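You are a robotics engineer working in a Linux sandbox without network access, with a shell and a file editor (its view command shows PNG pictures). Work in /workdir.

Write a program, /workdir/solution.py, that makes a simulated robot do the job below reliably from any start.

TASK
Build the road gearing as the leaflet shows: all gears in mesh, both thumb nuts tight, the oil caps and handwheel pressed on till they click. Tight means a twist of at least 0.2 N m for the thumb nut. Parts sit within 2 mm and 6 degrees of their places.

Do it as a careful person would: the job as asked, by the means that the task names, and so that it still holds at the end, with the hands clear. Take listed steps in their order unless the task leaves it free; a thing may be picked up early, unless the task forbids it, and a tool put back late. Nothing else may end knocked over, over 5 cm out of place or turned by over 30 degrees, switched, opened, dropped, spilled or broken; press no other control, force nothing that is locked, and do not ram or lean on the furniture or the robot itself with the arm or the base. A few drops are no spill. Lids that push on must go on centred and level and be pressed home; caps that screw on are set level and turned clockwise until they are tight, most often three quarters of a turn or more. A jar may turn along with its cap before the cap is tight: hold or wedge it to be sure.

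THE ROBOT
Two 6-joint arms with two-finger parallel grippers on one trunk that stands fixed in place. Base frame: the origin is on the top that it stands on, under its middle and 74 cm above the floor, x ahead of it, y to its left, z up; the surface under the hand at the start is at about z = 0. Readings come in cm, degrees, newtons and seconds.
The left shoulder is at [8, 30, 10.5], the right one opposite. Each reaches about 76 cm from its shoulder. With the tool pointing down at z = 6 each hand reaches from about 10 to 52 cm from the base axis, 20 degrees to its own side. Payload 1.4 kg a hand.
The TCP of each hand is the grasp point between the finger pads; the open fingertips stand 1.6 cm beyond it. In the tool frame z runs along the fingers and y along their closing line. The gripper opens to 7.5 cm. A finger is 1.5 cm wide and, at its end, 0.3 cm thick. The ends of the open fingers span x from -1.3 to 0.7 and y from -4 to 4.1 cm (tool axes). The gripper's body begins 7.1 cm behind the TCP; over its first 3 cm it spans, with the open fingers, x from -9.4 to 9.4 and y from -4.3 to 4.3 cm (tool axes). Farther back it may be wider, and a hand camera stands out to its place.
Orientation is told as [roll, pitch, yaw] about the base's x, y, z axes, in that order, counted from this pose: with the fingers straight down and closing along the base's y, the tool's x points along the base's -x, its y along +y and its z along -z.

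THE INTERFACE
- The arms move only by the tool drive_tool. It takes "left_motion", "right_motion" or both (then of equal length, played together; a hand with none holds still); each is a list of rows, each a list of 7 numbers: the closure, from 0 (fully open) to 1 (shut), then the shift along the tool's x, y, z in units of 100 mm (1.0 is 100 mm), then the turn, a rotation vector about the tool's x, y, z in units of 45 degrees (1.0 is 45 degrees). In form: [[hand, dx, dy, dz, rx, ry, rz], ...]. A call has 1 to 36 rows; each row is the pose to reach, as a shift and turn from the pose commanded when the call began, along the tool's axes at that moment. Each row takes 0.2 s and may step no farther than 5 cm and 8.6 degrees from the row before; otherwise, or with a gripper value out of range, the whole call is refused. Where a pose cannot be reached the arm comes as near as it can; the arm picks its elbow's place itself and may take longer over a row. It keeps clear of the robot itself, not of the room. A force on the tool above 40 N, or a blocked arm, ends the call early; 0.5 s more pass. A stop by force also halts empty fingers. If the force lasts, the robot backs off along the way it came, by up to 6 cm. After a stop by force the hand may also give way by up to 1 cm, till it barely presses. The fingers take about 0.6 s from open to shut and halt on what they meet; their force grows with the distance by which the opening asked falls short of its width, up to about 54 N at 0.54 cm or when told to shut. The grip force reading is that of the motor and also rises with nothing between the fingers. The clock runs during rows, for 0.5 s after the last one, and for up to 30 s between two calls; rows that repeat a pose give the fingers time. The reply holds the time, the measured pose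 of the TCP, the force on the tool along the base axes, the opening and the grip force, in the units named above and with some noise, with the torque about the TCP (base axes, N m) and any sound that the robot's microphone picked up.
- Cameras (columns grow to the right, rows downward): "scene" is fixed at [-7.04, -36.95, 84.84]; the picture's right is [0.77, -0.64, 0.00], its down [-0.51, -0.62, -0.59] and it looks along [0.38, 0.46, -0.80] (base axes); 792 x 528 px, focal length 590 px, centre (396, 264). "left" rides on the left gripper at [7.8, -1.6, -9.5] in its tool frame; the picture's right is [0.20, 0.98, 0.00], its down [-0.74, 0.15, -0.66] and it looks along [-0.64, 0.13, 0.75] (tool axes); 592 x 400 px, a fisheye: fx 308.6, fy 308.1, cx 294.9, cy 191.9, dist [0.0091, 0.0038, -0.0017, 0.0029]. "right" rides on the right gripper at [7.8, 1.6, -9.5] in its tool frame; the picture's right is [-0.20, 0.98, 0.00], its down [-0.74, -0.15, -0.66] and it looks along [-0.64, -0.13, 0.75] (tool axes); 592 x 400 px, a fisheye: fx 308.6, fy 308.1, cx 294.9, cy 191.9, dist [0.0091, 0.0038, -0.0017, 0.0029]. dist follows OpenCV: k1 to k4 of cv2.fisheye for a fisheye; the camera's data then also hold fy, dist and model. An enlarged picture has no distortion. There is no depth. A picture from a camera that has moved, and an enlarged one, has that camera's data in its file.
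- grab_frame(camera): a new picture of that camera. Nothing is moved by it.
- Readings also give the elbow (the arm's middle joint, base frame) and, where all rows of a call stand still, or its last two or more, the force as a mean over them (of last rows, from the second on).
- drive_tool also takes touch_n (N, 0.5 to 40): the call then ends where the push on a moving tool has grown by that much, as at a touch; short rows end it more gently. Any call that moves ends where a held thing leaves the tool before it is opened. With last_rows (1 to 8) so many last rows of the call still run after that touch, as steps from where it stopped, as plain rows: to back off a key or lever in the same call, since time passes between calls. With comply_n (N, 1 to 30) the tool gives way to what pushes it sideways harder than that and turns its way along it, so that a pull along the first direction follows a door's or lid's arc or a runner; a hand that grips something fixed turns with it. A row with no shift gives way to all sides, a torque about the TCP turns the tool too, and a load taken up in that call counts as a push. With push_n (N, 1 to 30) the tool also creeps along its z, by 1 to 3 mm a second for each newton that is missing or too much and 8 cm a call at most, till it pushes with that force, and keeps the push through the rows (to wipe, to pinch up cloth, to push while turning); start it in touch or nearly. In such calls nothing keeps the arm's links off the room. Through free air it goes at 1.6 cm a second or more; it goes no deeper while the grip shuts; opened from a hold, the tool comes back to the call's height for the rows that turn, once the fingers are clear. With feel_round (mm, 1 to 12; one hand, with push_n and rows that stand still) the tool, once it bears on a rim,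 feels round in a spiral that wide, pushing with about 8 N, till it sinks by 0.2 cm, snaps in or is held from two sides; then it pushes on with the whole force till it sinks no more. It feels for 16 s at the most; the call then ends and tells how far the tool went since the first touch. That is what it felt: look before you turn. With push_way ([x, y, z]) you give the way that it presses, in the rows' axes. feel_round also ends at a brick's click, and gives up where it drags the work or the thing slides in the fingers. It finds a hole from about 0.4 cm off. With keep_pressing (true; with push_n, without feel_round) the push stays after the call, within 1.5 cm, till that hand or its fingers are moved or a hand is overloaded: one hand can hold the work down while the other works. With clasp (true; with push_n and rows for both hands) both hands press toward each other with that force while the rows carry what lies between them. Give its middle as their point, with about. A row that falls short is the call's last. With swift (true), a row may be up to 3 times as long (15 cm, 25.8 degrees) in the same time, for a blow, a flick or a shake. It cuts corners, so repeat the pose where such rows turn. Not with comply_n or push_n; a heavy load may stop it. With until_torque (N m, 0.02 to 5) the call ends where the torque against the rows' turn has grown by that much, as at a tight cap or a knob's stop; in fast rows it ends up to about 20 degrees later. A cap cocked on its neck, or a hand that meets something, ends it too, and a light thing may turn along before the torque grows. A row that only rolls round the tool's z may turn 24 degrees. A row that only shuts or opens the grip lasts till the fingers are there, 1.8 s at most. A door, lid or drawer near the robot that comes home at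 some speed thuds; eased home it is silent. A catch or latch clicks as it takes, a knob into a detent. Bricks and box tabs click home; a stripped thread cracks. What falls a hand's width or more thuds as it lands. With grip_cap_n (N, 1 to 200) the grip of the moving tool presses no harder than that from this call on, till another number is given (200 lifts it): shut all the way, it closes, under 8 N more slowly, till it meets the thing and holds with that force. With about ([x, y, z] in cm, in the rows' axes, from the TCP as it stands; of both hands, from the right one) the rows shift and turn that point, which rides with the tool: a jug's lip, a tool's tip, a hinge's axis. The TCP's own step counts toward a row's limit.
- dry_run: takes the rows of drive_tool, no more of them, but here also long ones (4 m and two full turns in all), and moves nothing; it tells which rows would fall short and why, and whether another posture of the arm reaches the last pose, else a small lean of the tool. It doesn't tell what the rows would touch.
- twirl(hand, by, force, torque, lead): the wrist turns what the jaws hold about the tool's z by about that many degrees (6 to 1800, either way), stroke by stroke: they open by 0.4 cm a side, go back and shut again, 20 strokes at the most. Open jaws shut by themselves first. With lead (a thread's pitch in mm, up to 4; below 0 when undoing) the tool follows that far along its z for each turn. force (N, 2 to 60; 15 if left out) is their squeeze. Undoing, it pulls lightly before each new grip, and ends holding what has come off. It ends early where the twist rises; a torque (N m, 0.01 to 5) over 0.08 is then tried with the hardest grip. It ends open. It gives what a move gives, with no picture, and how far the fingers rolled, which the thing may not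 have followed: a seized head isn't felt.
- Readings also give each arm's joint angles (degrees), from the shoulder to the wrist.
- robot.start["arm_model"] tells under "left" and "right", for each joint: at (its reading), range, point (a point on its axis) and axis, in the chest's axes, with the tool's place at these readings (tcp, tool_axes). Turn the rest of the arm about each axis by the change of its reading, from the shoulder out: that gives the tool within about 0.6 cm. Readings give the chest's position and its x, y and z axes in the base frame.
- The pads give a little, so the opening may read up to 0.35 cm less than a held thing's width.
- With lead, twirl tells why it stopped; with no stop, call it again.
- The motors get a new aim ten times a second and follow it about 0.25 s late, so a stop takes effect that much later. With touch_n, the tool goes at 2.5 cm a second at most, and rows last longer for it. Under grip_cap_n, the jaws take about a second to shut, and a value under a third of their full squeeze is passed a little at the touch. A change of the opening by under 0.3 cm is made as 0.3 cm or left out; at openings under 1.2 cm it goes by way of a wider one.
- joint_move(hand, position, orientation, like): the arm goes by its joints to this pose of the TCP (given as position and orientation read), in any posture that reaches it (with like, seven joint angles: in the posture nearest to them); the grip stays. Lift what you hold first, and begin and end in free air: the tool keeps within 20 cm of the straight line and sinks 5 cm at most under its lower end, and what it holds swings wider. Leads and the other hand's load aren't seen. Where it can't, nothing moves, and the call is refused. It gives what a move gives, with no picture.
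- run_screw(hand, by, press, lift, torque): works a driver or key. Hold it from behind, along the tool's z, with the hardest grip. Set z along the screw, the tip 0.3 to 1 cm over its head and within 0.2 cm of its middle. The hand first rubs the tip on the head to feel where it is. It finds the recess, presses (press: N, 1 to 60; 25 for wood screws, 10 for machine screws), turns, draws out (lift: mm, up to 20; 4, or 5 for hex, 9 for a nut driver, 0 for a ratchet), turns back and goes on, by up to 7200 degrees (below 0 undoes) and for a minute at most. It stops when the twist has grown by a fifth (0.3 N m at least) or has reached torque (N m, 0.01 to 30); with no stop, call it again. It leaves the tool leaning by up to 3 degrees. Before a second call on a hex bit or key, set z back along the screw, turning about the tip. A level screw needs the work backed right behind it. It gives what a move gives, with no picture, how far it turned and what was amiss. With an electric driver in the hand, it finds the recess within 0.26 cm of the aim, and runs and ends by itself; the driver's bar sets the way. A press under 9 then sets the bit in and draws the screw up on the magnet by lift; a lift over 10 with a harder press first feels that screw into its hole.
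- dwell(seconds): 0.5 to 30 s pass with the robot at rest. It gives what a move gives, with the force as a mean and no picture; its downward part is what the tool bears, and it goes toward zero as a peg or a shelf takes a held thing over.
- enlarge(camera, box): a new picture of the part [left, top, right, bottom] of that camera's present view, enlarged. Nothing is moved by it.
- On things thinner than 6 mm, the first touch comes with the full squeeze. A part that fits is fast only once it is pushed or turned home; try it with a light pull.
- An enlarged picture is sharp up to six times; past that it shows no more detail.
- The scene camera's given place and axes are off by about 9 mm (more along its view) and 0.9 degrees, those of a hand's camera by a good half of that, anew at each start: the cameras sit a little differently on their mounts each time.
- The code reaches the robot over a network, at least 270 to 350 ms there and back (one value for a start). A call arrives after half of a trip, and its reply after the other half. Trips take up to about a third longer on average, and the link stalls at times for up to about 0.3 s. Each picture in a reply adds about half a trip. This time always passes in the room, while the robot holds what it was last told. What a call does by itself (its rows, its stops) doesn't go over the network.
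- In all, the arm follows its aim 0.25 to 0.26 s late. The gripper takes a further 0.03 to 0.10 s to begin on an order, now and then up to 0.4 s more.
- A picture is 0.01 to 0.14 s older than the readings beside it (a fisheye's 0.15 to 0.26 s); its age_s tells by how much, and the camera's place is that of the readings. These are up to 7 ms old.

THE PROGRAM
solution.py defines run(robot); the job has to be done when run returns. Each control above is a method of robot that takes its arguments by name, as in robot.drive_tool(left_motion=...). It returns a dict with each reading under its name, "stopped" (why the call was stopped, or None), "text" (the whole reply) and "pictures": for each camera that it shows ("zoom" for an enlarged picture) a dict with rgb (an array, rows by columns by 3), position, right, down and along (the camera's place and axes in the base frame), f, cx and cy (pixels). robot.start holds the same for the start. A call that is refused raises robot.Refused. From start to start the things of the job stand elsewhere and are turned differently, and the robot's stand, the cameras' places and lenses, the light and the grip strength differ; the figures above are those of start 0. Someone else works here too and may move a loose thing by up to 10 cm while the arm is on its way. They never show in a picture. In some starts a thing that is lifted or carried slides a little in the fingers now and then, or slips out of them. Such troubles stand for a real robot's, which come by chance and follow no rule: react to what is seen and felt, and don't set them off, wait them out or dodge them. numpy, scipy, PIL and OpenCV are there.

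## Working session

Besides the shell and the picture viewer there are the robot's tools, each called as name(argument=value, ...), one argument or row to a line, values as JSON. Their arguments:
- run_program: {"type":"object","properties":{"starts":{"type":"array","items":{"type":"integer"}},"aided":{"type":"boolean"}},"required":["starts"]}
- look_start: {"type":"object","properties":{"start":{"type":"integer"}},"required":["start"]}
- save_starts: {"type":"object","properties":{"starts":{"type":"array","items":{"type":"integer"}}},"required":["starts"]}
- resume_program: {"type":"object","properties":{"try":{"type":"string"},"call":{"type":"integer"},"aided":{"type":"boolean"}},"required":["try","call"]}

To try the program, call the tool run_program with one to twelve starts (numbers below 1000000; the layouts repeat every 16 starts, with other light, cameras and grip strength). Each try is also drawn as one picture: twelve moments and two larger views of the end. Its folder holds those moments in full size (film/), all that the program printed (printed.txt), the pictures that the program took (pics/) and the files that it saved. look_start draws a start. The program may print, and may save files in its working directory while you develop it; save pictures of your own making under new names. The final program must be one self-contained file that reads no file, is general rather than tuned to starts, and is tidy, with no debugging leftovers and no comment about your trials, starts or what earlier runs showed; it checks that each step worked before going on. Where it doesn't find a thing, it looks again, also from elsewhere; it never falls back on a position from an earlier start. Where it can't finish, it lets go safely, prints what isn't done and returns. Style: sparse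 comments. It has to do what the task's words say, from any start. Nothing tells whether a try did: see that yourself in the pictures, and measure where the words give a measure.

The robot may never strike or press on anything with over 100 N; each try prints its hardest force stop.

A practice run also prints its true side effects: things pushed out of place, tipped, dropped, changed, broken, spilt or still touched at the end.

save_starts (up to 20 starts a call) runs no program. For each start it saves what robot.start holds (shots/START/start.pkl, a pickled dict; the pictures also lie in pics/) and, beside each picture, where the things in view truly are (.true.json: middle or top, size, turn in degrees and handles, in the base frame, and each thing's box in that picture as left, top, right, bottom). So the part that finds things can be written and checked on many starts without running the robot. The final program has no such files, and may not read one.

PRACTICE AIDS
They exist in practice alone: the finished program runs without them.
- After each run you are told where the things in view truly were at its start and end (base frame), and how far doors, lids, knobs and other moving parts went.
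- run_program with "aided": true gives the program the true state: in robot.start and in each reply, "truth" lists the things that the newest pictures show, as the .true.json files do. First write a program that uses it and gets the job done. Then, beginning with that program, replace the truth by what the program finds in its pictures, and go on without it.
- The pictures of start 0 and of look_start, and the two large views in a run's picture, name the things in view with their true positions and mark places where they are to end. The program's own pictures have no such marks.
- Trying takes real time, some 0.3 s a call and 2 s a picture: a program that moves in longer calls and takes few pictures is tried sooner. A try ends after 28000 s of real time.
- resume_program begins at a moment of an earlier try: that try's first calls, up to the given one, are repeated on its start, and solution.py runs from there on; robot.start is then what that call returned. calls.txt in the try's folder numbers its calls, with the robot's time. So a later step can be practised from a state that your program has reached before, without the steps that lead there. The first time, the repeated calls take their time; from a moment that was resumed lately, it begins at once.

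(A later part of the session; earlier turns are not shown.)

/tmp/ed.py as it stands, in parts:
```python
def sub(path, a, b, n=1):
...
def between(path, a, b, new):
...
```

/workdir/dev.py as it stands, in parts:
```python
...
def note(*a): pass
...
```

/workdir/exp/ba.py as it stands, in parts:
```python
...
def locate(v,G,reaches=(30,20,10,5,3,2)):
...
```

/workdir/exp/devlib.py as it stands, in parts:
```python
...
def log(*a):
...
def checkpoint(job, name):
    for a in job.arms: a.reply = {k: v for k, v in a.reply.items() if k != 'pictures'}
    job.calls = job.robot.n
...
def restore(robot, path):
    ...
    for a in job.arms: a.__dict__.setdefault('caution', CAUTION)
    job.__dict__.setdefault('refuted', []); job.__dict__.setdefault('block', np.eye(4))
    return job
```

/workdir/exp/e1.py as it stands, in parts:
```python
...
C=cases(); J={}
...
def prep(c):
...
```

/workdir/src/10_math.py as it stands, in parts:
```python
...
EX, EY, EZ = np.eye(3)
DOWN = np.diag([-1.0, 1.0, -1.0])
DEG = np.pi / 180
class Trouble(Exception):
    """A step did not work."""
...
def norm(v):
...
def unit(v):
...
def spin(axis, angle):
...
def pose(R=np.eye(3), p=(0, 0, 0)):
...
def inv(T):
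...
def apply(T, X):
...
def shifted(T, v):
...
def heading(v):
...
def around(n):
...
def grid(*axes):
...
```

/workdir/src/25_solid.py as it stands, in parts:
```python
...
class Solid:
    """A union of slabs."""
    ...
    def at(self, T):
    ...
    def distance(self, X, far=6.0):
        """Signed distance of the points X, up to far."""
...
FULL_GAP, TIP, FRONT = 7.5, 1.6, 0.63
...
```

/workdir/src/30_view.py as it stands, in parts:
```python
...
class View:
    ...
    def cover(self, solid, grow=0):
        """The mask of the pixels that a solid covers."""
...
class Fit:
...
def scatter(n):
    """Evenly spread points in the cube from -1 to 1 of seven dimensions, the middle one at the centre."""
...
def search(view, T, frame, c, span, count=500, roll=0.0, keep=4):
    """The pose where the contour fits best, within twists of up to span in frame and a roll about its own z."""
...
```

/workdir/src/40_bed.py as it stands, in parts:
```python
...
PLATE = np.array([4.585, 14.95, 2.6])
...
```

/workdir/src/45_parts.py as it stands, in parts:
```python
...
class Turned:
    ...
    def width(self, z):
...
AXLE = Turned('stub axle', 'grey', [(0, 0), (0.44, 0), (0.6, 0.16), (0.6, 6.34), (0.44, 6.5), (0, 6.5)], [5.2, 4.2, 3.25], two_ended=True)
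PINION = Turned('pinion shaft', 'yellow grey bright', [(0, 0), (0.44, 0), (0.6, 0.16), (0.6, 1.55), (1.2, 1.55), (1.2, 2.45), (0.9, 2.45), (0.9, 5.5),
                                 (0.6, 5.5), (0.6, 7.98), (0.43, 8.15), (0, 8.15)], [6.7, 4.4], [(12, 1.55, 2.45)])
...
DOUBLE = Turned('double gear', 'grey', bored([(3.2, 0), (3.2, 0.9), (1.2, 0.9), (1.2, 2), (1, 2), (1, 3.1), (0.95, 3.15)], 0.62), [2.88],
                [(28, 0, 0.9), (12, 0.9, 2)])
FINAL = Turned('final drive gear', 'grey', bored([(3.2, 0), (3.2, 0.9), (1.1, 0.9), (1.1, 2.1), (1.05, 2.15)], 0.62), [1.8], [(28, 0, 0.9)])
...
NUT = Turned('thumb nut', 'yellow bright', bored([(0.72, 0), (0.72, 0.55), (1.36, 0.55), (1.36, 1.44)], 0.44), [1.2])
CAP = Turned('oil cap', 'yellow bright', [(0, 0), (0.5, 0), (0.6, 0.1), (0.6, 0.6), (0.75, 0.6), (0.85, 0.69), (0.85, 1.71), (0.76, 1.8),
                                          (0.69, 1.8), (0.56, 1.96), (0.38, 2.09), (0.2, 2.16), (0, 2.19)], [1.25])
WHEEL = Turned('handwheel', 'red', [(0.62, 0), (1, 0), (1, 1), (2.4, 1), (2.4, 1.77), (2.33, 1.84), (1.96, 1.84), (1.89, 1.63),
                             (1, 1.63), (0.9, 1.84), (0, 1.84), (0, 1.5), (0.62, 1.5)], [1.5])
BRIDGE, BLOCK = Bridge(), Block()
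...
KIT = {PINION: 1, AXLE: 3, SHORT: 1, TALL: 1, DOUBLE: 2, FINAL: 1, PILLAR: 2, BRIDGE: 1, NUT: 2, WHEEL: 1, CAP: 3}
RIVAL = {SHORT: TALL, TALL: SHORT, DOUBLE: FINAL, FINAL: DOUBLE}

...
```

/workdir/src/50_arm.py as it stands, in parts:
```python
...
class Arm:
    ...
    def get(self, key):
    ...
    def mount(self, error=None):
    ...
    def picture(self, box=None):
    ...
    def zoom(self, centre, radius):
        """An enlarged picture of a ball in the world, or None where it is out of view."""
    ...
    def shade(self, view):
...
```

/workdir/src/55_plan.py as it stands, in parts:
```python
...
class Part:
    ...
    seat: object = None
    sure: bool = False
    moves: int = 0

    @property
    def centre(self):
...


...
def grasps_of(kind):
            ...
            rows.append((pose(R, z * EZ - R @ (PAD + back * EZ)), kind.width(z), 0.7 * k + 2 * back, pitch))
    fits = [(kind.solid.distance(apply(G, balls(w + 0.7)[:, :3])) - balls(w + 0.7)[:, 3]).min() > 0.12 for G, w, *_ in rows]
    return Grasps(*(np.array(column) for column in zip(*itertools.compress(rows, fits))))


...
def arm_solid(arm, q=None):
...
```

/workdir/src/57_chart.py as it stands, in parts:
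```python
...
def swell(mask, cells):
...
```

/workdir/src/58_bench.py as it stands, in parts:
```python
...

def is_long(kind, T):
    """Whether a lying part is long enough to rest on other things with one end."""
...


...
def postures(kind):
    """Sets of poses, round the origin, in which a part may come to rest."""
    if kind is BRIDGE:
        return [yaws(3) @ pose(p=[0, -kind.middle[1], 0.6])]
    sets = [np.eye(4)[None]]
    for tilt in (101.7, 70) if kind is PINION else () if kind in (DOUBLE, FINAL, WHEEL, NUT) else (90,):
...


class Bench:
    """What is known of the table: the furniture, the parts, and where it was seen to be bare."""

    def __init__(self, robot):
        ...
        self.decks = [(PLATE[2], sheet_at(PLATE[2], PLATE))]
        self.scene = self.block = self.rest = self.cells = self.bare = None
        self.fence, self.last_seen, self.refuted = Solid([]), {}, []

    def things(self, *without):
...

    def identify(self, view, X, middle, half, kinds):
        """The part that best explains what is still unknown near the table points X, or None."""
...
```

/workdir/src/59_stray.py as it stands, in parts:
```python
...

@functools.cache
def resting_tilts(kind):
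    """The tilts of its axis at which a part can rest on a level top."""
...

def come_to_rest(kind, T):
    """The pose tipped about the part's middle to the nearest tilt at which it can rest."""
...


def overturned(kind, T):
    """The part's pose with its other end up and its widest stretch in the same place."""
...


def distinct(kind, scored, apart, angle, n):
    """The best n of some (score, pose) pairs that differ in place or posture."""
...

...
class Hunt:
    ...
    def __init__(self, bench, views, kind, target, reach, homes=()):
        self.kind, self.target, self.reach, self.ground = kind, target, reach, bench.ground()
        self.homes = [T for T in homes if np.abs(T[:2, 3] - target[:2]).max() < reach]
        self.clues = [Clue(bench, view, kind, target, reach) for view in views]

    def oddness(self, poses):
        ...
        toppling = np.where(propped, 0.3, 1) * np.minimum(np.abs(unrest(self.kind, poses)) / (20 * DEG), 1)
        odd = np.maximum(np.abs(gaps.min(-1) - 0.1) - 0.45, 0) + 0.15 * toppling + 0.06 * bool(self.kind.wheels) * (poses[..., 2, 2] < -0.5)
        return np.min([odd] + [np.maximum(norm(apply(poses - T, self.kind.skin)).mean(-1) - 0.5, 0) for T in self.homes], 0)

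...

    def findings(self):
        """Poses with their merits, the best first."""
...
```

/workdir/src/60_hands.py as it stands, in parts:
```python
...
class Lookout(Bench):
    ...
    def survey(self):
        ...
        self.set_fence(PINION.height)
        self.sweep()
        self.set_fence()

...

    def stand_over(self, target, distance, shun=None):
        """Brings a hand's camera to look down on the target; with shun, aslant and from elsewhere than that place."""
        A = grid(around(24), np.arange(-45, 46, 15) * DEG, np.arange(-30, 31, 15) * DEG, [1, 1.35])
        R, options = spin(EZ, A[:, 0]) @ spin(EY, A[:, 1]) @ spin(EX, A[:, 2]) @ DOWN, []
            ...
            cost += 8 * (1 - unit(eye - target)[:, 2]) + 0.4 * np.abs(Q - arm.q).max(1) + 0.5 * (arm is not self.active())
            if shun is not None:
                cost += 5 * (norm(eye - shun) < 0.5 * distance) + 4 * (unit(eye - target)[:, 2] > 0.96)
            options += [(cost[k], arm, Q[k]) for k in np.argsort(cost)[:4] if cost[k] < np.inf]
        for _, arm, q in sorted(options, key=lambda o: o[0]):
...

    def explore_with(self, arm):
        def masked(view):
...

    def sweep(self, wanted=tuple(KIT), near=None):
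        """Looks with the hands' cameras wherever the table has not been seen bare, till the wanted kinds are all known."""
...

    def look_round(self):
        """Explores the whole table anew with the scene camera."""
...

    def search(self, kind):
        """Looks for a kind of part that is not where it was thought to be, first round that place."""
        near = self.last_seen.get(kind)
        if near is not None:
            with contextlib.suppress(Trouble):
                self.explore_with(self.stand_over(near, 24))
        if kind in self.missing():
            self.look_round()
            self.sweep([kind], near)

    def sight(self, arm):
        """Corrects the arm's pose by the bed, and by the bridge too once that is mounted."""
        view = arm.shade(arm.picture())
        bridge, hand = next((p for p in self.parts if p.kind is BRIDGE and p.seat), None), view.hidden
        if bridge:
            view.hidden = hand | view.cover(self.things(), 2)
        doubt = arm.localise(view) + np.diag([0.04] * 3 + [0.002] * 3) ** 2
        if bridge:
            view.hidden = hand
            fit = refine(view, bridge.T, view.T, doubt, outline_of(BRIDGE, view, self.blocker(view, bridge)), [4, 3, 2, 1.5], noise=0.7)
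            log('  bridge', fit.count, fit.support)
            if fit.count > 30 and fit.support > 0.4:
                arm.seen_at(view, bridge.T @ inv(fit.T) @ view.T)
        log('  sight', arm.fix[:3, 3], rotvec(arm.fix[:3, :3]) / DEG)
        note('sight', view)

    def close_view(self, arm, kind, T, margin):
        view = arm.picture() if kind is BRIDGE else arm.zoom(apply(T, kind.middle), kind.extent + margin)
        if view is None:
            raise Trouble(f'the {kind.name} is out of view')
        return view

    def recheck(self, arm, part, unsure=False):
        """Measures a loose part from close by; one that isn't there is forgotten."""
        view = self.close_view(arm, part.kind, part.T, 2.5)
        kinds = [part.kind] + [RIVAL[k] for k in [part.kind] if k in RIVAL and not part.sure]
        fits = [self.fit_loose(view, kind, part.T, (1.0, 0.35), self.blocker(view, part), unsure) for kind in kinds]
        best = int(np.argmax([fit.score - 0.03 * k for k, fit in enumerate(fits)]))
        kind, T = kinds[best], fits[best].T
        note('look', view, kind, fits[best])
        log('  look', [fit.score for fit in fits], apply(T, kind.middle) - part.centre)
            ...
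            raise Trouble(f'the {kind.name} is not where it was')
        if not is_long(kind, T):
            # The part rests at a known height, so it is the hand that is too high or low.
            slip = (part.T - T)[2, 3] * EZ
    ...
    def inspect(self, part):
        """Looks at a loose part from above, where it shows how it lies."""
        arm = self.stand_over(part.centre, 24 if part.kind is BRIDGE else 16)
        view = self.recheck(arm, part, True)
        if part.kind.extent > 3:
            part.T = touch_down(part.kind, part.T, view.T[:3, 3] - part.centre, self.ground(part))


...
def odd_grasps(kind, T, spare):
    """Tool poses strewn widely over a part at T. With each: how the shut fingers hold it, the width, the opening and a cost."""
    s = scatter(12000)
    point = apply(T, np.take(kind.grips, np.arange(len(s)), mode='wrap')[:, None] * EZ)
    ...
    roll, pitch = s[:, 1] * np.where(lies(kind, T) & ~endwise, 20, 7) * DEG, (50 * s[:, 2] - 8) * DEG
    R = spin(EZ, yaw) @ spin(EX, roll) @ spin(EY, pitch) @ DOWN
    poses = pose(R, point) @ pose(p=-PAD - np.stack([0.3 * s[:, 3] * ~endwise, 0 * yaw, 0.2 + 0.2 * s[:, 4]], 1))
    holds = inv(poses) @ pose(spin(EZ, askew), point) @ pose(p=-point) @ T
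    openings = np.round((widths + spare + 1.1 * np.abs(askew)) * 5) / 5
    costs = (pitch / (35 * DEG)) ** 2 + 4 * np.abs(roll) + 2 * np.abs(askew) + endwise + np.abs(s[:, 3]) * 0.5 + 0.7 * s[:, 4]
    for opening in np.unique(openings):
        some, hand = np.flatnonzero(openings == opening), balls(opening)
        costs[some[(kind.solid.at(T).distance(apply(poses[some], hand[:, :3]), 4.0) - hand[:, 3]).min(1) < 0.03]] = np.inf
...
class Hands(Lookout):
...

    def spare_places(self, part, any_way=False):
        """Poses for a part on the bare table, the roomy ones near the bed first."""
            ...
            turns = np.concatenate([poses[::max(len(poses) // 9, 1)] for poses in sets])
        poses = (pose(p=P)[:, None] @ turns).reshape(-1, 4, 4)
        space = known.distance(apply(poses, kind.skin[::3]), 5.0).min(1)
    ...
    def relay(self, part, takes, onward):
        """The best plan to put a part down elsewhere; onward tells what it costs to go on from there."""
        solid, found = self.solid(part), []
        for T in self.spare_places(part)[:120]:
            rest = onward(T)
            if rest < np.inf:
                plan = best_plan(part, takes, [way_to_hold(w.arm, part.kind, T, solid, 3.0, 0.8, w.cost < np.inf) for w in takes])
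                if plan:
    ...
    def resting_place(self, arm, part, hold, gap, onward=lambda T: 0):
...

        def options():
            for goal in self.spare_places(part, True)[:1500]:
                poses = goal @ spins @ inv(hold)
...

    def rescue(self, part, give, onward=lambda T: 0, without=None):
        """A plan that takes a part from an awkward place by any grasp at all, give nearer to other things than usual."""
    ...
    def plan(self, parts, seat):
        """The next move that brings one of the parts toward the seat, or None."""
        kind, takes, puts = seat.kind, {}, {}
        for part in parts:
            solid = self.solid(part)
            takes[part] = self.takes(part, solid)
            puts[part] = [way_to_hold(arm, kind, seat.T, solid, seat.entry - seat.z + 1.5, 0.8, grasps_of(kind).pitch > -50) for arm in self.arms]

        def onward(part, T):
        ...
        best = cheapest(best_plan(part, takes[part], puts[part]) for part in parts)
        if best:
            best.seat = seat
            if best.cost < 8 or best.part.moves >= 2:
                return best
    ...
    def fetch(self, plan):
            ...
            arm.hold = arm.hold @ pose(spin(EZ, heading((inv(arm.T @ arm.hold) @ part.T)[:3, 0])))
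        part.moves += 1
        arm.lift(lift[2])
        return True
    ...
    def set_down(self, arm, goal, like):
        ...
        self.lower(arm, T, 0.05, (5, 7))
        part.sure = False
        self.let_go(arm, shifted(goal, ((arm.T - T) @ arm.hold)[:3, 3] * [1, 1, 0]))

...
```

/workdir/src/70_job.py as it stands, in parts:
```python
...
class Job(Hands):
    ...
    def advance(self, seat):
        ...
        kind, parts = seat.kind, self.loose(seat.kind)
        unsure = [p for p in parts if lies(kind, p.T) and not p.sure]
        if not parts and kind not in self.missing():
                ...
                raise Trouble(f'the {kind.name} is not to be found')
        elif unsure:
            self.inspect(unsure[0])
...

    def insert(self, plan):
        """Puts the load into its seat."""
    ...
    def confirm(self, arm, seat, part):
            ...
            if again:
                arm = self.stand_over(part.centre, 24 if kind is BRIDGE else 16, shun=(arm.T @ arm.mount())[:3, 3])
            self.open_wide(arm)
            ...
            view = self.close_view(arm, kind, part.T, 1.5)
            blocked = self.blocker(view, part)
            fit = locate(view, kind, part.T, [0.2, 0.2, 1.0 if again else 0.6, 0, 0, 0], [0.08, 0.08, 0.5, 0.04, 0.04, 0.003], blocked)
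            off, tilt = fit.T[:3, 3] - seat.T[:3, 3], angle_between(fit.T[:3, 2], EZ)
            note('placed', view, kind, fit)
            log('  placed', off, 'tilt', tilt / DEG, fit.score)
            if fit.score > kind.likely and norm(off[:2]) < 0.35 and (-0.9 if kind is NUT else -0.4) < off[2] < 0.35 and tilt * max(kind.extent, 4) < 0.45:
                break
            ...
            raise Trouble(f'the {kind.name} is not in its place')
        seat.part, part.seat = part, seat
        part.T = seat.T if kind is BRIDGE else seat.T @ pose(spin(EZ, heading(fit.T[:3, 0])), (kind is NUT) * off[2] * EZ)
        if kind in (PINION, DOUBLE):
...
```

```bash
cd /workdir && ./py - <<'EOF'
from ed import *
F='/workdir/src/59_stray.py'
sub(F,'''        odd = np.maximum(np.abs(gaps.min(-1) - 0.1) - 0.45, 0) + 0.15 * toppling + 0.06 * bool(self.kind.wheels) * (poses[..., 2, 2] < -0.5)
''','''        rare = np.abs(poses[..., 2, 2]) > 0.5 if self.kind is CAP else (poses[..., 2, 2] < -0.5) & bool(self.kind.wheels)
        odd = np.maximum(np.abs(gaps.min(-1) - 0.1) - 0.45, 0) + 0.15 * toppling + 0.08 * rare
''')
between(F,'''    def findings(self):''',None,'') if False else None
s=open(F).read(); s=s[:s.index('    def findings(self):')]+'''    def findings(self, hints=()):
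        """Poses with their merits, the best first; hints are poses to try besides."""
        kind, rough = self.kind, self.rough_poses()
        found = distinct(kind, map(self.polished, rough + self.homes), 0.5, 20 * DEG, 6)
        found += [self.polished(T, True) for T in [T for T in rough if abs(T[2, 2]) < 0.25 and abs(unrest(kind, T)) < 15 * DEG][:3]]
        found += [self.polished(overturned(kind, T)) for _, T in found[:2] if not kind.two_ended]
        found += [(self.polished(T)[0], T) for T in hints]
        return sorted(itertools.starmap(self.fitted, found), key=lambda f: -f[0])

    def settled(self, T):
        """The pose made exact where the part is at home or rests on a level top. With it, whether it is."""
        kind = self.kind
        for home in self.homes:
            if np.abs(T[2, 2] * home[2, 2]) > 0.98 and norm(apply(T - home, kind.middle)) < 0.6:
                return home, True
        S = come_to_rest(kind, T)
        for level in (0.0, 2.0, PLATE[2]):
            R = shifted(S, (level - apply(S, kind.skin)[:, 2].min()) * EZ)
            gaps = self.ground.distance(apply(R, kind.skin), 1.0)
            if norm(apply(R - T, kind.skin)).mean() < 0.3 + 0.25 * (level == 0) and abs(unrest(kind, T)) < 12 * DEG and abs(gaps.min() + 0.1) < 0.25:
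                return R, True
        return T, False
'''
open(F,'w').write(s)

sub(P,'''    sure: bool = False
''','''    sure: bool = False
    tumbled: bool = False
''')
sub(B,'''        self.scene = self.block = self.rest = self.cells = self.bare = None
        self.fence, self.last_seen, self.refuted = Solid([]), {}, []
''','''        self.scene = self.block = self.rest = self.cells = self.bare = self.charted = None
        self.fence, self.refuted = Solid([]), []
        self.last_seen, self.homes, self.combed = {}, {}, {}
''')
sub(B,'''    def identify(self, view, X,''','''    def landing(self, eye, X):
        """Where the line of sight through X comes down on something."""
        P = np.linspace(eye, X, 200)
        return P[(self.ground().distance(P) < 0.6).argmax()]

    def identify(self, view, X,''')
between(H,'''    def stand_over(self''','''        A = grid(around(24), np.arange(-45''','''    def stand_over(self, target, distance, shun=()):
        """Brings a hand's camera to look down on the target; with shun, aslant and from elsewhere than these places."""
''')
sub(H,'''            if shun is not None:
                cost += 5 * (norm(eye - shun) < 0.5 * distance) + 4 * (unit(eye - target)[:, 2] > 0.96)
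''','''            for place in shun:
                cost += 5 * (norm(eye - place) < 0.5 * distance) + 4 * (unit(eye - target)[:, 2] > 0.96) / len(shun)
''')
sub(J,'shun=(arm.T @ arm.mount())[:3, 3])','shun=[(arm.T @ arm.mount())[:3, 3]])')
between(H,'''    def sweep(self''','''    def look_round''','''    def blind_spots(self, near=None):
        """One by one, places where the table has still not been seen bare."""
        P = self.cells
        weight = self.in_range(P) * np.exp(-(norm(P) / 35) ** 2 if near is None else -norm(P - near) / 12)
        for _ in range(14):
            known = self.furniture + self.things() + sum(map(stand_solid, self.arms), Solid([]))
            unseen = swell(~self.bare & (known.distance(P + 0.2 * EZ, 1.0) > 0.3), -2) * weight
            hope = cv2.GaussianBlur(np.float32(np.sqrt(cv2.GaussianBlur(unseen, (0, 0), 6))), (0, 0), 8) * (unseen > 0)
            if hope.max() <= 0:
                return
            target = P.reshape(-1, 3)[hope.argmax()]
            weight = weight * np.where(norm(P - target) < 6, 0.02, 1)
            log('sweep', target, [kind.name for kind in self.missing()])
            yield target

''')
sub(H,'''        self.sweep()
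''','''        for target in itertools.takewhile(lambda _: self.missing(), self.blind_spots()):
            self.explore_at(target)
''')
between(H,'''    def explore_with(self''','''    def blind_spots''','''    def explore_at(self, target):
        """Explores the table round the target with a hand's camera."""
        def masked(view):
            if view is not None:
                limbs = Solid(arm_solid(arm).slabs[:2])
                view.hidden = view.cover(limbs + arm_solid(self.other(arm)) + sum(map(stand_solid, self.arms), Solid([])), 4)
                return arm.shade(view)
        with contextlib.suppress(Trouble):
            arm = self.stand_over(target, 25)
            view = masked(arm.picture())
            note('explore', view)
            self.explore(view, lambda X, margin: masked(arm.zoom(X.mean(0), norm(X - X.mean(0)).max() + margin)))

''')
between(H,'''    def search(self''','''    def sight(self''','''    def search(self, kind):
        """Looks for a kind of part that is not where it was thought to be, first round that place."""
        near, budget = self.last_seen.get(kind), 9
        for target in itertools.chain([] if near is None else [near], [None], self.blind_spots(near)):
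            known, self.charted = list(self.parts), None
            if target is None:
                self.look_round()
            else:
                self.explore_at(target)
            fresh = [p for p in self.parts if p not in known]
            for spot in itertools.islice(self.suspects(kind, fresh, near), min(budget, 5 if target is None else 3)):
                budget -= 1
                if self.examine(kind, spot, [p for p in fresh if norm(p.centre - spot) < 4]):
                    return
            if kind not in self.missing():
                return

    def suspects(self, kind, fresh, near):
        """One by one, the places not yet examined where a lost part may lie, after the last exploring found these fresh parts."""
        if kind is BRIDGE or self.block is None or self.charted is None:
            return
        middle = 0 * EZ if near is None else near
        blobs = self.charted.blobs(kind.colours + ['bright'] * (kind is not WHEEL))
        spots = [self.landing(self.charted.view.T[:3, 3], (X.min(0) + X.max(0)) / 2) for X in blobs]
        spots += [p.centre for p in fresh if p.kind is not kind and set(p.kind.colours) & set(kind.colours)]
        spots += [self.landing(P + 30 * EZ, P) for P in [middle, *grid([0], [-10, 0, 10], [0])][:1 if self.charted.view.arm else 4]]
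        for spot in [p.centre for p in fresh if p.kind is kind] + sorted(spots, key=lambda P: norm((P - middle)[:2])):
            if all(norm(spot - P) > 2.5 for P in self.combed.setdefault(kind, [])):
                self.combed[kind].append(spot)
                yield spot

    def examine(self, kind, target, guesses):
        """Looks for a part round the target from three sides. If it is there, however it lies, it replaces the guesses."""
        views = []
        for _ in range(3):
            with contextlib.suppress(Trouble):
                arm = self.stand_over(target, 16 + kind.extent, [view.T[:3, 3] for view in views])
                self.sight(arm)
                views += [arm.shade(view) for view in [arm.zoom(target, kind.extent + 5)] if view]
        known, self.parts = self.parts, [p for p in self.parts if p not in guesses]
        hunt = Hunt(self, views, kind, target, 5, self.homes.get(kind, ()))
        merit, T = max(hunt.findings([p.T for p in guesses if p.kind is kind]) if views else [], key=lambda f: f[0], default=(0, None))
        for view in views: note('hunt', view, kind, T is not None and Fit(T, None, 0, 0, merit) or None)
        if merit < 0.66 or self.was_refuted(kind, T) and merit < 0.95:
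            log('EXAMINE', kind.name, target, 'nothing', merit)
            self.parts = known
            return False
        T, level = hunt.settled(T)
        log('EXAMINE', kind.name, target, 'found', merit, apply(T, kind.middle), 'tilt', np.arccos(T[2, 2].clip(-1, 1)) / DEG, level)
        self.parts += [p for p in guesses if p in known and hunt.kind.solid.at(T).distance(p.centre) > 0.7 and p.kind is not kind]
        self.parts.append(Part(kind, T, sure=True, tumbled=not level))
        self.combed[kind] = []
        return True

''')
EOF
grep -n "class Fit" -A8 src/30_view.py; grep -n "def heading" -A3 src/10_math.py; cat exp/ed.py
```

```text
127:class Fit:
128-    T: np.ndarray
129-    cov: np.ndarray
130-    support: float
131-    count: int
132-    score: float = 0.0
133-
134-
135-def refine(view, T, frame, cov, contour, reaches, prior=None, noise=1.0):
106:def heading(v):
107-    return np.arctan2(v[..., 1], v[..., 0])
108-
109-
def sub(path, a, b, n=1):
    s = open(path).read(); assert s.count(a) >= 1, (path, a)
    if n == 1: assert s.count(a) == 1, (path, a, s.count(a))
    open(path, 'w').write(s.replace(a, b))
def between(path, a, b, new):
    s = open(path).read(); assert s.count(a) == 1, (path, a, s.count(a)); i = s.index(a); j = s.index(b, i + 1) if b else len(s)
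    open(path, 'w').write(s[:i] + new + s[j:])
A, P, B, H, J, K, V, C, S, D = ('/workdir/src/%s.py' % n for n in ('50_arm', '55_plan', '58_bench', '60_hands', '70_job', '45_parts', '30_view', '57_chart', '25_solid', '40_bed'))
```

```bash
cd /workdir && ./py - <<'EOF'
from ed import *
F='/workdir/src/59_stray.py'
sub(F,'''        self.homes = [T for T in homes if np.abs(T[:2, 3] - target[:2]).max() < reach]
''','''        self.homes = [T for T in homes if np.abs(T[:2, 3] - target[:2]).max() < reach
                      and all(p.kind is not kind or norm(p.centre - apply(T, kind.middle)) > 1 for p in bench.parts)]
''')
# overturned moves to the planner
s=open(F).read(); i=s.index('def overturned'); j=s.index('def distinct'); fn=s[i:j]; open(F,'w').write(s[:i]+s[j:])
sub(P,'@functools.cache\ndef grasps_of',fn+'@functools.cache\ndef grasps_of')
sub(P,'''    fits = [(kind.solid''','''    if kind in (NUT, WHEEL, CAP):
        rows += [(overturned(kind, np.eye(4)) @ G, width, cost, 180 - pitch) for G, width, cost, pitch in rows if abs(pitch) < 70]
    fits = [(kind.solid''')
sub(H,'norm(spot - P) > 2.5 for','norm(spot - P) > 3.5 for')
sub(H,'''[p for p in guesses if p in known and hunt.kind.solid.at(T).distance(p.centre) > 0.7 and p.kind is not kind]''','''[p for p in guesses if p.kind is not kind and kind.solid.at(T).distance(p.centre) > 0.7]''')
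sub(H,'''        merit, T = max(hunt.findings([p.T for p in guesses if p.kind is kind]) if views else [], key=lambda f: f[0], default=(0, None))
        for view in views: note('hunt', view, kind, T is not None and Fit(T, None, 0, 0, merit) or None)
''','''        found = hunt.findings([p.T for p in guesses if p.kind is kind]) if views else []
        merit, T = found[0] if found else (0, np.eye(4))
        [note('hunt', view, kind, Fit(T, None, 0, 0, merit)) for view in views]
''')
sub(B,'''@functools.cache
def postures(kind):''','''def tipped(kind, tilt):
    """Poses round the origin in which a part touches the table with its axis at that tilt, in degrees."""
    T = pose(spin(EY, tilt * DEG)) @ pose(p=-kind.middle)
    T = shifted(T, -apply(T, kind.skin)[:, 2].min() * EZ)
    return yaws(10 if kind.height > 4 else 20, 180 if kind.two_ended else 360) @ T


@functools.cache
def postures(kind):''')
between(B,'''    sets = [np.eye(4)[None]]''','''

class Bench''','''    tilts = (101.7, 70) if kind is PINION else () if kind in (DOUBLE, FINAL, WHEEL, NUT) else (90,)
    return [np.eye(4)[None]] + [tipped(kind, tilt) for tilt in tilts]
''')
sub(B,'"""Sets of poses, round the origin, in which a part may come to rest."""','"""Sets of poses, round the origin, in which a part is commonly found."""')
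sub(B,'''def is_long(''','''def upside_down(kind, T):
    return T[2, 2] < -0.5 and not kind.two_ended


def is_long(''')
sub(H,'''        fits = [self.fit_loose(view, kind, part.T, (1.0, 0.35), self.blocker(view, part), unsure) for kind in kinds]
''','''        blocked = self.blocker(view, part)
        if part.tumbled:
            fits = [locate(view, part.kind, part.T, [0.8, 0.8, 0, 0, 0, 0], [0.6, 0.6, 0.15, 0.07, 0.07, 0.07], blocked)]
        else:
            fits = [self.fit_loose(view, kind, part.T, (1.0, 0.35), blocked, unsure) for kind in kinds]
''')
sub(H,'''        if not is_long(kind, T):
            # The part''','''        if not is_long(kind, T) and not part.tumbled:
            # The part''')
sub(H,'''        """Looks at a loose part from above, where it shows how it lies."""
''','''        """Looks at a loose part from above, where it shows how it lies."""
        if part.tumbled:
            if not self.examine(part.kind, part.centre, [part]):
                self.forget(part)
            return
''')
# grasps and places
between(H,'''    s = scatter(12000)''','''    R = spin(EZ, yaw) @ spin(EX, roll)''','''    s, level = scatter(12000), abs(T[2, 2]) < 0.15
    grips = np.array(kind.grips) if T[2, 2] > -0.5 else sum(max(kind.drums)[1:]) - np.array(kind.grips)
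    point = apply(T, np.resize(grips, len(s))[:, None] * EZ)
    widths = np.resize([kind.width(z) for z in grips], len(s))
    yaw, askew, endwise = s[:, 0] * np.pi, 0 * widths, (s[:, 5] > 0.5) & level & (kind.height < FULL_GAP - 0.9)
    if lies(kind, T):
        askew = s[:, 6] * 32 * DEG * (kind is CAP) * ~endwise
        yaw = heading(T[:3, 2]) + np.pi * (s[:, 0] > 0) + askew + np.pi / 2 * endwise
        point[endwise], widths[endwise] = apply(T, kind.middle), kind.height
    roll, pitch = s[:, 1] * np.where(lies(kind, T) & ~endwise, 20, 7 if kind.extent < 2 else 3) * DEG, (50 * s[:, 2] - 8) * DEG
''')
sub(H,'''np.stack([0.3 * s[:, 3] * ~endwise, 0 * yaw,''','''np.stack([0.3 * s[:, 3] * ~(endwise & (kind is CAP)), 0 * yaw,''')
sub(H,'''    openings = np.round((widths + spare + 1.1 * np.abs(askew)) * 5) / 5
''','''    openings = np.minimum(np.round((widths + spare + 1.1 * np.abs(askew)) * 5) / 5, FULL_GAP)
''')
sub(H,''' + 0.7 * s[:, 4]
''',''' + 0.7 * s[:, 4]
    costs += 12 * np.abs(holds[:, 1, 2]) * ~endwise
''')
between(H,'''    def spare_places(self''','''        poses = (pose(p=P)[:, None] @ turns)''','''    def spare_places(self, part, sets):
        """Poses for a part on the bare table in these sets of postures, the roomy ones near the bed first."""
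        kind, step = part.kind, 12
        known = self.furniture + self.things(part) + sum(map(stand_solid, self.arms), self.fence)
        P = self.cells[::step, ::step][swell(self.bare, -4 * min(kind.extent + 0.5, 4))[::step, ::step]]
        turns = yaws(45, 360) if kind is BRIDGE else np.concatenate([poses[::max(len(poses) // 9, 1)] for poses in sets])
''')
sub(H,'''        solid, found = self.solid(part), []
        for T in self.spare_places(part)[:120]:
''','''        kind, solid, found = part.kind, self.solid(part), []
        if upside_down(kind, part.T):
            sets = [tipped(kind, tilt) for tilt in ((82, 90) if kind is WHEEL else (90,))]
        else:
            sets = postures(kind)[kind is CAP:2] if lies(kind, part.T) else postures(kind)[:1]
        for T in self.spare_places(part, sets)[:120]:
''')
sub(H,'''[way_to_hold(w.arm, part.kind, T, solid, 3.0, 0.8, w.cost < np.inf) for w in takes])''','''[way_to_hold(w.arm, kind, T, solid, 3.0, 0.8, w.cost < np.inf) for w in takes])''')
between(H,'''        def options():
            for goal in''','''    def rescue(self''','''        def in_posture():
            for goal in self.spare_places(part, postures(kind)[:2])[:1500]:
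                poses = goal @ spins @ inv(hold)
                poses = poses[(np.abs(poses[:, 2, 1]) < 0.4) & (poses[:, 2, 2] < 0.1)]
                poses = poses[(apply(poses, hand[:, :3])[..., 2] > hand[:, 3]).all(1)]
                if len(poses):
                    yield goal, poses

        def as_held():
            upright = pose(DOWN) @ pose(p=-apply(hold, kind.middle))
            low = min(apply(upright @ hold, kind.skin)[:, 2].min(), (apply(upright, hand[:, :3])[:, 2] - hand[:, 3]).min() - 0.3)
            for place, turn in itertools.product(self.spare_places(part, postures(kind)[:1]), yaws(60, 360)):
                T = shifted(turn @ upright, place[:3, 3] * [1, 1, 0] - low * EZ)
                yield T @ hold, T[None]
        for options in (in_posture, as_held):
            for goal, poses in itertools.islice(options(), 150):
                cost = reach_costs(arm, poses, solid, np.full(len(poses), gap), (0.0, 3.5)) + 2 * poses[:, 2, 2]
                if cost.min() < np.inf:
                    rest = min(onward(goal), 30) if options is in_posture else 0
                    found.append((0.5 * cost.min() + rest + 2 * (lies(kind, goal) != (kind is CAP)), goal, poses[cost.argmin()]))
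                if sum(f[0] < 20 for f in found) == 6:
                    break
            if found:
                return min(found, key=lambda f: f[0])[1:]
        return None, None

''')
sub(H,'''            puts[part] = [way_to_hold(arm, kind, seat.T, solid, seat.entry - seat.z + 1.5, 0.8, grasps_of(kind).pitch > -50) for arm in self.arms]
''','''            puts[part] = [way_to_hold(arm, kind, seat.T, solid, seat.entry - seat.z + 1.5, 0.8, wanted) for arm in self.arms]
            if upside_down(kind, part.T) and kind is NUT:
                # It takes two quarter turns, each ending on the table.
                puts[part] = [way_to_hold(arm, kind, T, solid, 3.0, 0.8) for T in self.spare_places(part, postures(kind))[:1] for arm in self.arms]
''')
sub(H,'''        kind, takes, puts = seat.kind, {}, {}
''','''        kind, takes, puts = seat.kind, {}, {}
        wanted = np.abs(grasps_of(kind).pitch) <= 30 if kind is NUT else grasps_of(kind).pitch > -50
''')
sub(H,'''        part.moves += 1
''','''        part.moves, self.homes[kind] = part.moves + 1, [part.T] + [seat.T for seat in [plan.seat] if seat]
''')
sub(H,'''        part.sure = False
        self.let_go(''','''        part.sure, part.tumbled = False, may_topple(part.kind, goal)
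        self.let_go(''')
sub(F,'''def come_to_rest(''','''def may_topple(kind, T):
    """Whether a part that is let go at T may end in another posture."""
    if kind is BRIDGE:
        return False
    return abs(unrest(kind, T)) > 3 * DEG or apply(T, kind.skin)[:, 2].min() > 0.2 or kind in (NUT, WHEEL) and lies(kind, T)


def come_to_rest(''')
between(J,'''        unsure = [p for p in parts''','''        elif unsure:''','''        unsure = [p for p in parts if (lies(kind, p.T) or p.tumbled) and not p.sure]
        if not parts and kind not in self.missing():
            self.tell_apart(kind)
        elif not parts:
            self.search(kind)
            if kind in self.missing():
                raise Trouble(f'the {kind.name} is not to be found')
            for part in self.loose(kind):
                if np.allclose(part.T, seat.T):
                    self.confirm(self.active(), seat, part)
''')
sub(J,'''    def insert(self, plan):''','''    def tell_apart(self, kind):
        """Looks which of its too many look-alikes is a part of this kind."""
        doubles = self.loose(RIVAL[kind])
        for double in doubles:
            double.sure = False
            self.inspect(double)
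            if self.loose(kind):
                return
        self.forget(doubles[-1])
        self.last_seen[kind] = self.last_seen[RIVAL[kind]]
        raise Trouble(f'the {kind.name} cannot be told from the {RIVAL[kind].name}')

    def insert(self, plan):''')
sub(J,'''        seat.part, part.seat = part, seat
''','''        seat.part, part.seat, part.tumbled = part, seat, False
''')
EOF
sed -i "s/job.__dict__.setdefault('refuted', \[\])/[job.__dict__.setdefault(k, v) for k, v in dict(refuted=[], homes={}, combed={}, charted=None).items()]/" exp/rs.py exp/devlib.py
sed -i "s/    for a in job.arms: a.reply = {k: v for k, v in a.reply.items() if k != 'pictures'}/    job.charted = None\n&/" exp/devlib.py
grep -n "def scatter" -A6 src/10_math.py; grep -n "def aligning" -A8 src/10_math.py; cat exp/lay.py | head -20; cat exp/mock.py | head -50
```

```text
90:def aligning(a, b):
91-    c = np.cross(a, b)
92-    s = norm(c)
93-    if s < 1e-9:
94-        return np.eye(3) if np.dot(a, b) > 0 else spin(unit(np.cross(a, [0.6, 0.8, 0.0])), np.pi)
95-    return rot(c / s * np.arctan2(s, np.dot(a, b)))
96-
97-
98-def angle_between(a, b):
import json
def things(s):
    T={}
    for c in ('scene','left','right'):
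        for t in json.load(open(f'/workdir/shots/{s}/pics/000_{c}.true.json'))['things']: T[(t['name'],tuple(t['centre']))]=t
    return list(T.values())
if __name__=='__main__':
    names=set()
    for s in range(16):
        L=things(s); names|={t['name'] for t in L}
        print(s,'; '.join(f"{t['name'][:6]}({t['centre'][0]:.0f},{t['centre'][1]:.0f})"+(f"t{t['tilt']}" if t.get('tilt') and t['name']!='oil cap' else '') for t in L if t['name'] not in('stub axle','pillar')))
    print(names)
    print([t for t in things(0) if t['name'] not in ('stub axle','pillar','oil cap','double gear')])
# kinematic stand-in for the robot: follows commands exactly, no contacts, blank pictures
import pickle, json, numpy as np, sys, os
from lay import things
def make(G, s):
    pose,inv,twist,DEG=G['pose'],G['inv'],G['twist'],G['DEG']; Rot=G['Rotation']
    class Mock:
        class Refused(Exception): pass
        def __init__(self):
            self.start=pickle.load(open(f'/workdir/shots/{s}/start.pkl','rb')); self.start['truth']=things(s)
            self.r={k:v for k,v in self.start.items() if k not in('pictures','arm_model')}; self.T={}; self.lens={}; self.width={}
            for h in ('left','right'):
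                self.T[h]=pose(Rot.from_euler('xyz',self.r[h+'_orientation'],degrees=True).as_matrix()@G['DOWN'],self.r[h+'_position'])
                self.lens[h]=inv(self.T[h])@G['View'](self.start['pictures'][h]).read
        def reply(self):
            for h,T in self.T.items():
                self.r[h+'_position']=T[:3,3].tolist(); self.r[h+'_orientation']=Rot.from_matrix(T[:3,:3]@G['DOWN']).as_euler('xyz',degrees=True).tolist()
            return dict(self.r,text='',stopped=None)
        def drive_tool(self,**k):
            for h in self.T:
                rows=k.get(h+'_motion')
                if rows:
                    rows=np.array(rows); assert 1<=len(rows)<=36 and np.isfinite(rows).all() and 0<=rows[:,0].min() and rows[:,0].max()<=1
                    P=np.concatenate([np.eye(4)[None],twist(rows[:,1:]*[10,10,10,45*DEG,45*DEG,45*DEG])]); d=G['untwist'](inv(P[:-1])@P[1:])
                    if G['norm'](d[:,:3]).max()>5 or G['norm'](d[:,3:]).max()>8.6*DEG: raise self.Refused(f'step too long {d}')
                    self.T[h]=self.T[h]@P[-1]; self.r[h+'_finger_gap']=max(7.5*(1-rows[-1,0]),self.width.get(h,0)); self.r['t']+=.2*len(rows)+.9
            return self.reply()
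        def dry_run(self,**k): return dict(text='every row is in reach')
        def grab_frame(self,camera):
            p=dict(self.start['pictures'][camera]); self.r['t']+=.5
            if camera!='scene':
                C=self.T[camera]@self.lens[camera]; p.update(position=C[:3,3],right=C[:3,0],down=C[:3,1],along=C[:3,2])
            return dict(self.reply(),pictures={camera:p})
        def enlarge(self,camera,box):
            r=self.grab_frame(camera); r['pictures']={'zoom':r['pictures'][camera]}; return r
    return Mock()
```

```bash
cd /workdir && ./py - <<'EOF'
from ed import *
sub(H,'''        if best:
            best.seat = seat
''','''        if best:
            best.seat = seat if np.allclose(best.goal, seat.T) else None
''')
EOF
cat > exp/e5.py <<'EOF'
# plans from the found poses of dropped parts
import sys
from e1 import *
import dev
dev.log=lambda *a:None
def chain(job,part,tag):
    kind=part.kind; out=[]; t0=time.time()
    seat=next((s for s in job.seats if s.kind is kind and not any(p.seat and p.kind is kind and norm((p.T-s.T)[:3,3])<1.2 for p in job.parts)),None)
    for a in job.arms: a.shunned=[]
    for _ in range(5):
        plan=job.plan([part],seat)
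        if plan is None: out.append('NONE <<<'); break
        sl=[int(np.arccos(-np.clip(T[2,2],-1,1))/DEG) for T in (plan.pick,plan.place)]
        out.append('%s%s%s c%.0f'%('seat' if plan.seat else 'tilt%d'%(np.arccos(plan.goal[2,2].clip(-1,1))/DEG),'' if plan.part is part else '!'+plan.part.kind.name[:5],sl,plan.cost))
        if plan.seat: break
        plan.part.T=plan.goal; plan.part.moves+=1
        if kind is WHEEL and 75<np.arccos(plan.goal[2,2])/DEG<85: part.T=pose(p=part.centre*[1,1,0])
    else: out.append('LOOP <<<')
    print(tag,' '.join(out),'t%.0f'%(time.time()-t0),flush=True)
if __name__=='__main__':
    ids=[int(a) for a in sys.argv[1:] if a.isdigit()] or range(len(C))
    if 'even' in sys.argv: ids=ids[::2]
    if 'odd' in sys.argv: ids=ids[1::2]
    for i in ids:
        c=C[i]; kind=c['kind']
        if not c['close'] or kind is BRIDGE: continue
        job,vs=prep(c); F=pickle.load(open(f'/tmp/e1_{i}.pkl','rb')); true=apply(c['T'],kind.middle)
        homes=[pose(p=p) for p in apply(job.block,BLOCK.axles)] if kind is AXLE else []
        T,level=Hunt(job,[],kind,true,5,homes).settled(F[0][1])
        part=Part(kind,T,sure=True,tumbled=not level); job.parts.append(part)
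        chain(job,part,'%d %s t%d %s z%.1f/%.1f:'%(i,kind.name[:6],c['t']['tilt'],'' if level else 'TUMBLED',part.centre[2],true[2]))
EOF
(timeout 570 ./py exp/e5.py even > /tmp/p_a.txt 2>&1 &  timeout 570 ./py exp/e5.py odd > /tmp/p_b.txt 2>&1; wait); sort -n /tmp/p_a.txt /tmp/p_b.txt > /tmp/p.txt; wc -l < /tmp/p.txt; grep -vE " t0  z[0-9./]*: seat" /tmp/p.txt | cut -c1-130
```

```text
47
                                            ~~~~~~~~~~^^^^^^^^^^^^^^^^^^^^^
                                            ~~~~~~~~~~^^^^^^^^^^^^^^^^^^^^^
                                  ~~~~~~~~~~~^^^^^^^^^^^^^^^^^^^^^^^^^^^^^^^^^^^^^^^^^^^^^
                                  ~~~~~~~~~~~^^^^^^^^^^^^^^^^^^^^^^^^^^^^^^^^^^^^^^^^^^^^^
                        ~~~~~~~~~~^^^
                        ~~~~~~~~~~^^^
               ~~~^^^^^^^^^^^^^^^^^^^^^^^^^^^^^^^^^^^^^^^^^^^^^^^^^^^^^^
               ~~~^^^^^^^^^^^^^^^^^^^^^^^^^^^^^^^^^^^^^^^^^^^^^^^^^^^^^^
    best = kind is not BRIDGE and self.rescue(part, give, functools.partial(onward, part)) or self.unblock(part, give)
    best = kind is not BRIDGE and self.rescue(part, give, functools.partial(onward, part)) or self.unblock(part, give)
    chain(job,part,'%d %s t%d %s z%.1f/%.1f:'%(i,kind.name[:6],c['t']['tilt'],'' if level else 'TUMBLED',part.centre[2],true[2]))
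    chain(job,part,'%d %s t%d %s z%.1f/%.1f:'%(i,kind.name[:6],c['t']['tilt'],'' if level else 'TUMBLED',part.centre[2],true[2]))
    plan=job.plan([part],seat)
    plan=job.plan([part],seat)
    poses, holds, widths, openings, costs = odd_grasps(kind, T, 0.7 - give)
    poses, holds, widths, openings, costs = odd_grasps(kind, T, 0.7 - give)
    return 2 * max(r for r, low, high in self.drums if low <= z <= high)
    return 2 * max(r for r, low, high in self.drums if low <= z <= high)
    widths = np.resize([kind.width(z) for z in grips], len(s))
    widths = np.resize([kind.width(z) for z in grips], len(s))
    ~~~~~^^^^^^^^^^^^^^^^^^^^^^^^^^^^^^^^^^^^^^^^^^^^^^^^^^^^^^^^^^^^^^^^^^^^^^^^^^^^^^^^^^^^^^^^^^^^^^^^^^^^^^^^^^^^^^^^^^^^^^^^
    ~~~~~^^^^^^^^^^^^^^^^^^^^^^^^^^^^^^^^^^^^^^^^^^^^^^^^^^^^^^^^^^^^^^^^^^^^^^^^^^^^^^^^^^^^^^^^^^^^^^^^^^^^^^^^^^^^^^^^^^^^^^^^
  File "/workdir/exp/e5.py", line 11, in chain
  File "/workdir/exp/e5.py", line 11, in chain
  File "/workdir/exp/e5.py", line 31, in <module>
  File "/workdir/exp/e5.py", line 31, in <module>
  File "/workdir/src/45_parts.py", line 72, in width
  File "/workdir/src/45_parts.py", line 72, in width
  File "/workdir/src/60_hands.py", line 350, in odd_grasps
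  File "/workdir/src/60_hands.py", line 350, in odd_grasps
  File "/workdir/src/60_hands.py", line 470, in rescue
  File "/workdir/src/60_hands.py", line 470, in rescue
  File "/workdir/src/60_hands.py", line 519, in plan
  File "/workdir/src/60_hands.py", line 519, in plan
Traceback (most recent call last):
Traceback (most recent call last):
ValueError: max() iterable argument is empty
ValueError: max() iterable argument is empty
1 stub a t90 TUMBLED z0.4/0.6: tilt90[0, 0] c9 seat[24, 66] c5 t3
2 stub a t90  z0.6/0.6: tilt90[6, 3] c5 seat[24, 66] c5 t7
4 stub a t90  z0.6/0.6: tilt0!pilla[0, 0] c3 tilt90[6, 1] c6 tilt0[30, 59] c6 seat[0, 0] c0 t18
6 short  t90  z1.0/1.0: seat[36, 54] c10 t1
```

```bash
cd /workdir && ./py - <<'EOF'
from ed import *
F='/workdir/src/59_stray.py'
sub(H,'''    grips = np.array(kind.grips) if T[2, 2] > -0.5 else sum(max(kind.drums)[1:]) - np.array(kind.grips)
''','''    grips = [sum(max(kind.drums)[1:]) - z if kind in SQUAT and upside_down(kind, T) else z for z in kind.grips]
''')
sub(P,'if kind in (NUT, WHEEL, CAP):','if kind in SQUAT:')
sub(K,'RIVAL = {','SQUAT = (NUT, WHEEL, CAP)\nRIVAL = {')
between(F,'''            gaps = self.ground.distance(apply(R, kind.skin), 1.0)''',None,'''            borne = self.ground.distance(apply(R, kind.skin), 1.0).min() < 0.15
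            if borne and norm(apply(R - T, kind.skin)).mean() < 0.3 + 0.25 * (level == 0) and abs(unrest(kind, T)) < 12 * DEG:
                return R, True
        return shifted(T, max(-apply(T, kind.skin)[:, 2].min(), 0) * EZ), False
''')
EOF
cat > e5 <<'EOF'
#!/bin/bash
cd /workdir; (timeout 570 ./py exp/e5.py even "$@" > /tmp/p_a.txt 2>&1 &  timeout 570 ./py exp/e5.py odd "$@" > /tmp/p_b.txt 2>&1; wait); cat /tmp/p_a.txt /tmp/p_b.txt | grep -E "^[0-9]|Error" | sort -n > /tmp/p.txt; wc -l < /tmp/p.txt; grep -vE " t(0|180)  z[0-9./]*: seat" /tmp/p.txt | cut -c1-130
EOF
chmod +x e5; ./e5
```

```text
87
1 stub a t90  z0.6/0.6: tilt90[0, 0] c9 seat[24, 66] c5 t3
2 stub a t90  z0.6/0.6: tilt90[6, 3] c5 seat[24, 66] c5 t8
4 stub a t90  z0.6/0.6: tilt0!pilla[0, 0] c3 tilt90[6, 1] c6 tilt0[30, 59] c6 seat[0, 0] c0 t17
6 short  t90  z1.0/1.0: seat[36, 54] c10 t1
9 double t140  z1.8/1.8: tilt108[32, 0] c6 tilt100[8, 0] c-0 tilt105[5, 0] c-0 tilt111[5, 0] c-0 tilt103[8, 0] c-0 LOOP <<< t27
10 double t140  z1.8/1.8: NONE <<< t3
11 pillar t113 TUMBLED z1.7/1.7: seat[3, 66] c4 t0
12 pillar t90  z0.8/0.8: tilt90[1, 8] c3 seat[24, 66] c5 t2
16 thumb  t0  z0.7/0.7: tilt0[0, 0] c3 seat[6, 6] c0 t1
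17 thumb  t0  z0.7/0.7: tilt0[0, 0] c3 seat[6, 6] c0 t1
18 thumb  t180  z0.7/1.1: tilt178[1, 0] c2 tilt174[4, 0] c2 tilt170[4, 0] c1 tilt165[4, 0] c1 tilt161[4, 0] c1 LOOP <<< t9
21 oil ca t90  z0.8/0.8: tilt90[9, 9] c3 seat[23, 66] c4 t1
22 oil ca t90  z0.8/0.9: tilt90[24, 24] c8 seat[18, 72] c4 t1
23 pinion t102  z1.4/1.4: tilt101[10, 11] c10 seat[41, 59] c5 t4
24 stub a t90  z0.6/0.6: tilt90[6, 6] c6 tilt0[30, 59] c6 seat[0, 0] c0 t13
25 stub a t90  z0.6/0.6: tilt0!beari[6, 6] c4 tilt0[29, 59] c6 seat[0, 0] c0 t12
26 stub a t90  z0.6/0.6: tilt90[10, 10] c3 tilt0[30, 59] c7 seat[0, 0] c0 t18
28 short  t90  z1.0/1.0: tilt90[0, 0] c13 seat[42, 48] c9 t2
37 final  t6  z3.7/3.4: seat[6, 6] c0 t0
38 pillar t90  z2.8/2.8: seat[41, 47] c3 t0
40 pillar t51 TUMBLED z2.2/2.2: tilt90[38, 0] c8 seat[24, 66] c4 t3
41 thumb  t153 TUMBLED z3.0/3.3: tilt164[0, 0] c1 tilt160[4, 0] c1 tilt168[8, 0] c0 tilt163[4, 0] c1 tilt171[8, 0] c0 LOOP <<< t12
43 thumb  t90  z1.4/1.4: tilt90[10, 0] c0 tilt95[5, 0] c-1 tilt100[5, 0] c-1 tilt106[5, 0] c-0 tilt111[5, 0] c-0 LOOP <<< t44
45 oil ca t90  z0.8/0.9: seat[30, 59] c5 t0
46 pinion t102  z1.4/1.4: tilt101[22, 18] c7 seat[29, 72] c4 t1
48 stub a t90  z0.6/0.6: tilt0!beari[6, 6] c5 tilt90[0, 0] c9 seat[24, 66] c5 t4
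50 stub a t90  z0.6/0.6: seat[30, 59] c6 t0
51 stub a t90  z0.6/0.6: tilt90[0, 0] c9 seat[24, 66] c5 t3
57 double t21 TUMBLED z2.8/2.8: seat[14, 6] c0 t0
58 double t140  z1.9/1.8: NONE <<< t4
62 pillar t83  z0.8/1.1: tilt90[5, 6] c8 seat[24, 66] c5 t1
63 pillar t90  z3.4/3.4: tilt90[0, 0] c8 seat[23, 66] c5 t3
66 thumb  t180  z0.7/0.7: tilt166[13, 0] c3 tilt167[1, 0] c1 tilt168[1, 0] c1 tilt169[1, 0] c1 tilt170[1, 0] c1 LOOP <<< t12
68 thumb  t52 TUMBLED z3.8/3.8: seat[22, 29] c1 t0
69 thumb  t45 TUMBLED z3.7/3.7: seat[20, 23] c1 t0
70 thumb  t45 TUMBLED z3.7/3.7: seat[21, 23] c1 t0
72 oil ca t90  z1.1/0.9: seat[17, 18] c1 t0
73 oil ca t90  z1.0/0.9: tilt90[21, 30] c9 seat[42, 47] c5 t1
74 oil ca t90  z0.8/0.9: seat[42, 48] c5 t0
75 pinion t82 TUMBLED z2.1/2.1: tilt101[2, 17] c9 seat[35, 66] c5 t3
76 stub a t90  z0.6/0.6: tilt90[5, 5] c3 tilt90[1, 1] c2 tilt90[1, 1] c2 tilt90[1, 1] c2 tilt90[1, 1] c2 LOOP <<< t39
77 stub a t90  z0.6/0.6: tilt90[5, 5] c3 tilt90[1, 1] c2 tilt90[1, 1] c2 tilt90[1, 1] c2 tilt90[1, 1] c2 LOOP <<< t38
78 stub a t90  z0.6/0.6: tilt90[6, 1] c6 tilt0[29, 59] c6 seat[5, 6] c0 t17
82 tall s t90  z1.0/1.0: tilt90[23, 13] c12 tilt90[11, 11] c1 tilt90[11, 11] c1 tilt90[11, 11] c1 tilt90[11, 11] c1 LOOP <<< t25
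86 double t8 TUMBLED z3.8/4.1: seat[2, 5] c0 t0
90 pillar t90  z0.8/0.8: tilt0!beari[3, 0] c5 seat[23, 66] c4 t2
91 pillar t90  z2.8/2.8: seat[42, 47] c5 t0
95 thumb  t180  z0.7/0.7: tilt168[11, 0] c2 tilt172[4, 0] c1 tilt176[4, 0] c1 tilt177[1, 0] c2 tilt177[4, 0] c2 LOOP <<< t11
96 thumb  t180  z0.7/0.7: tilt178[1, 0] c2 tilt177[1, 0] c2 tilt178[1, 0] c2 tilt177[1, 0] c2 tilt176[2, 0] c2 LOOP <<< t11
98 oil ca t90  z0.8/0.9: tilt90[11, 12] c9 seat[18, 72] c4 t1
```

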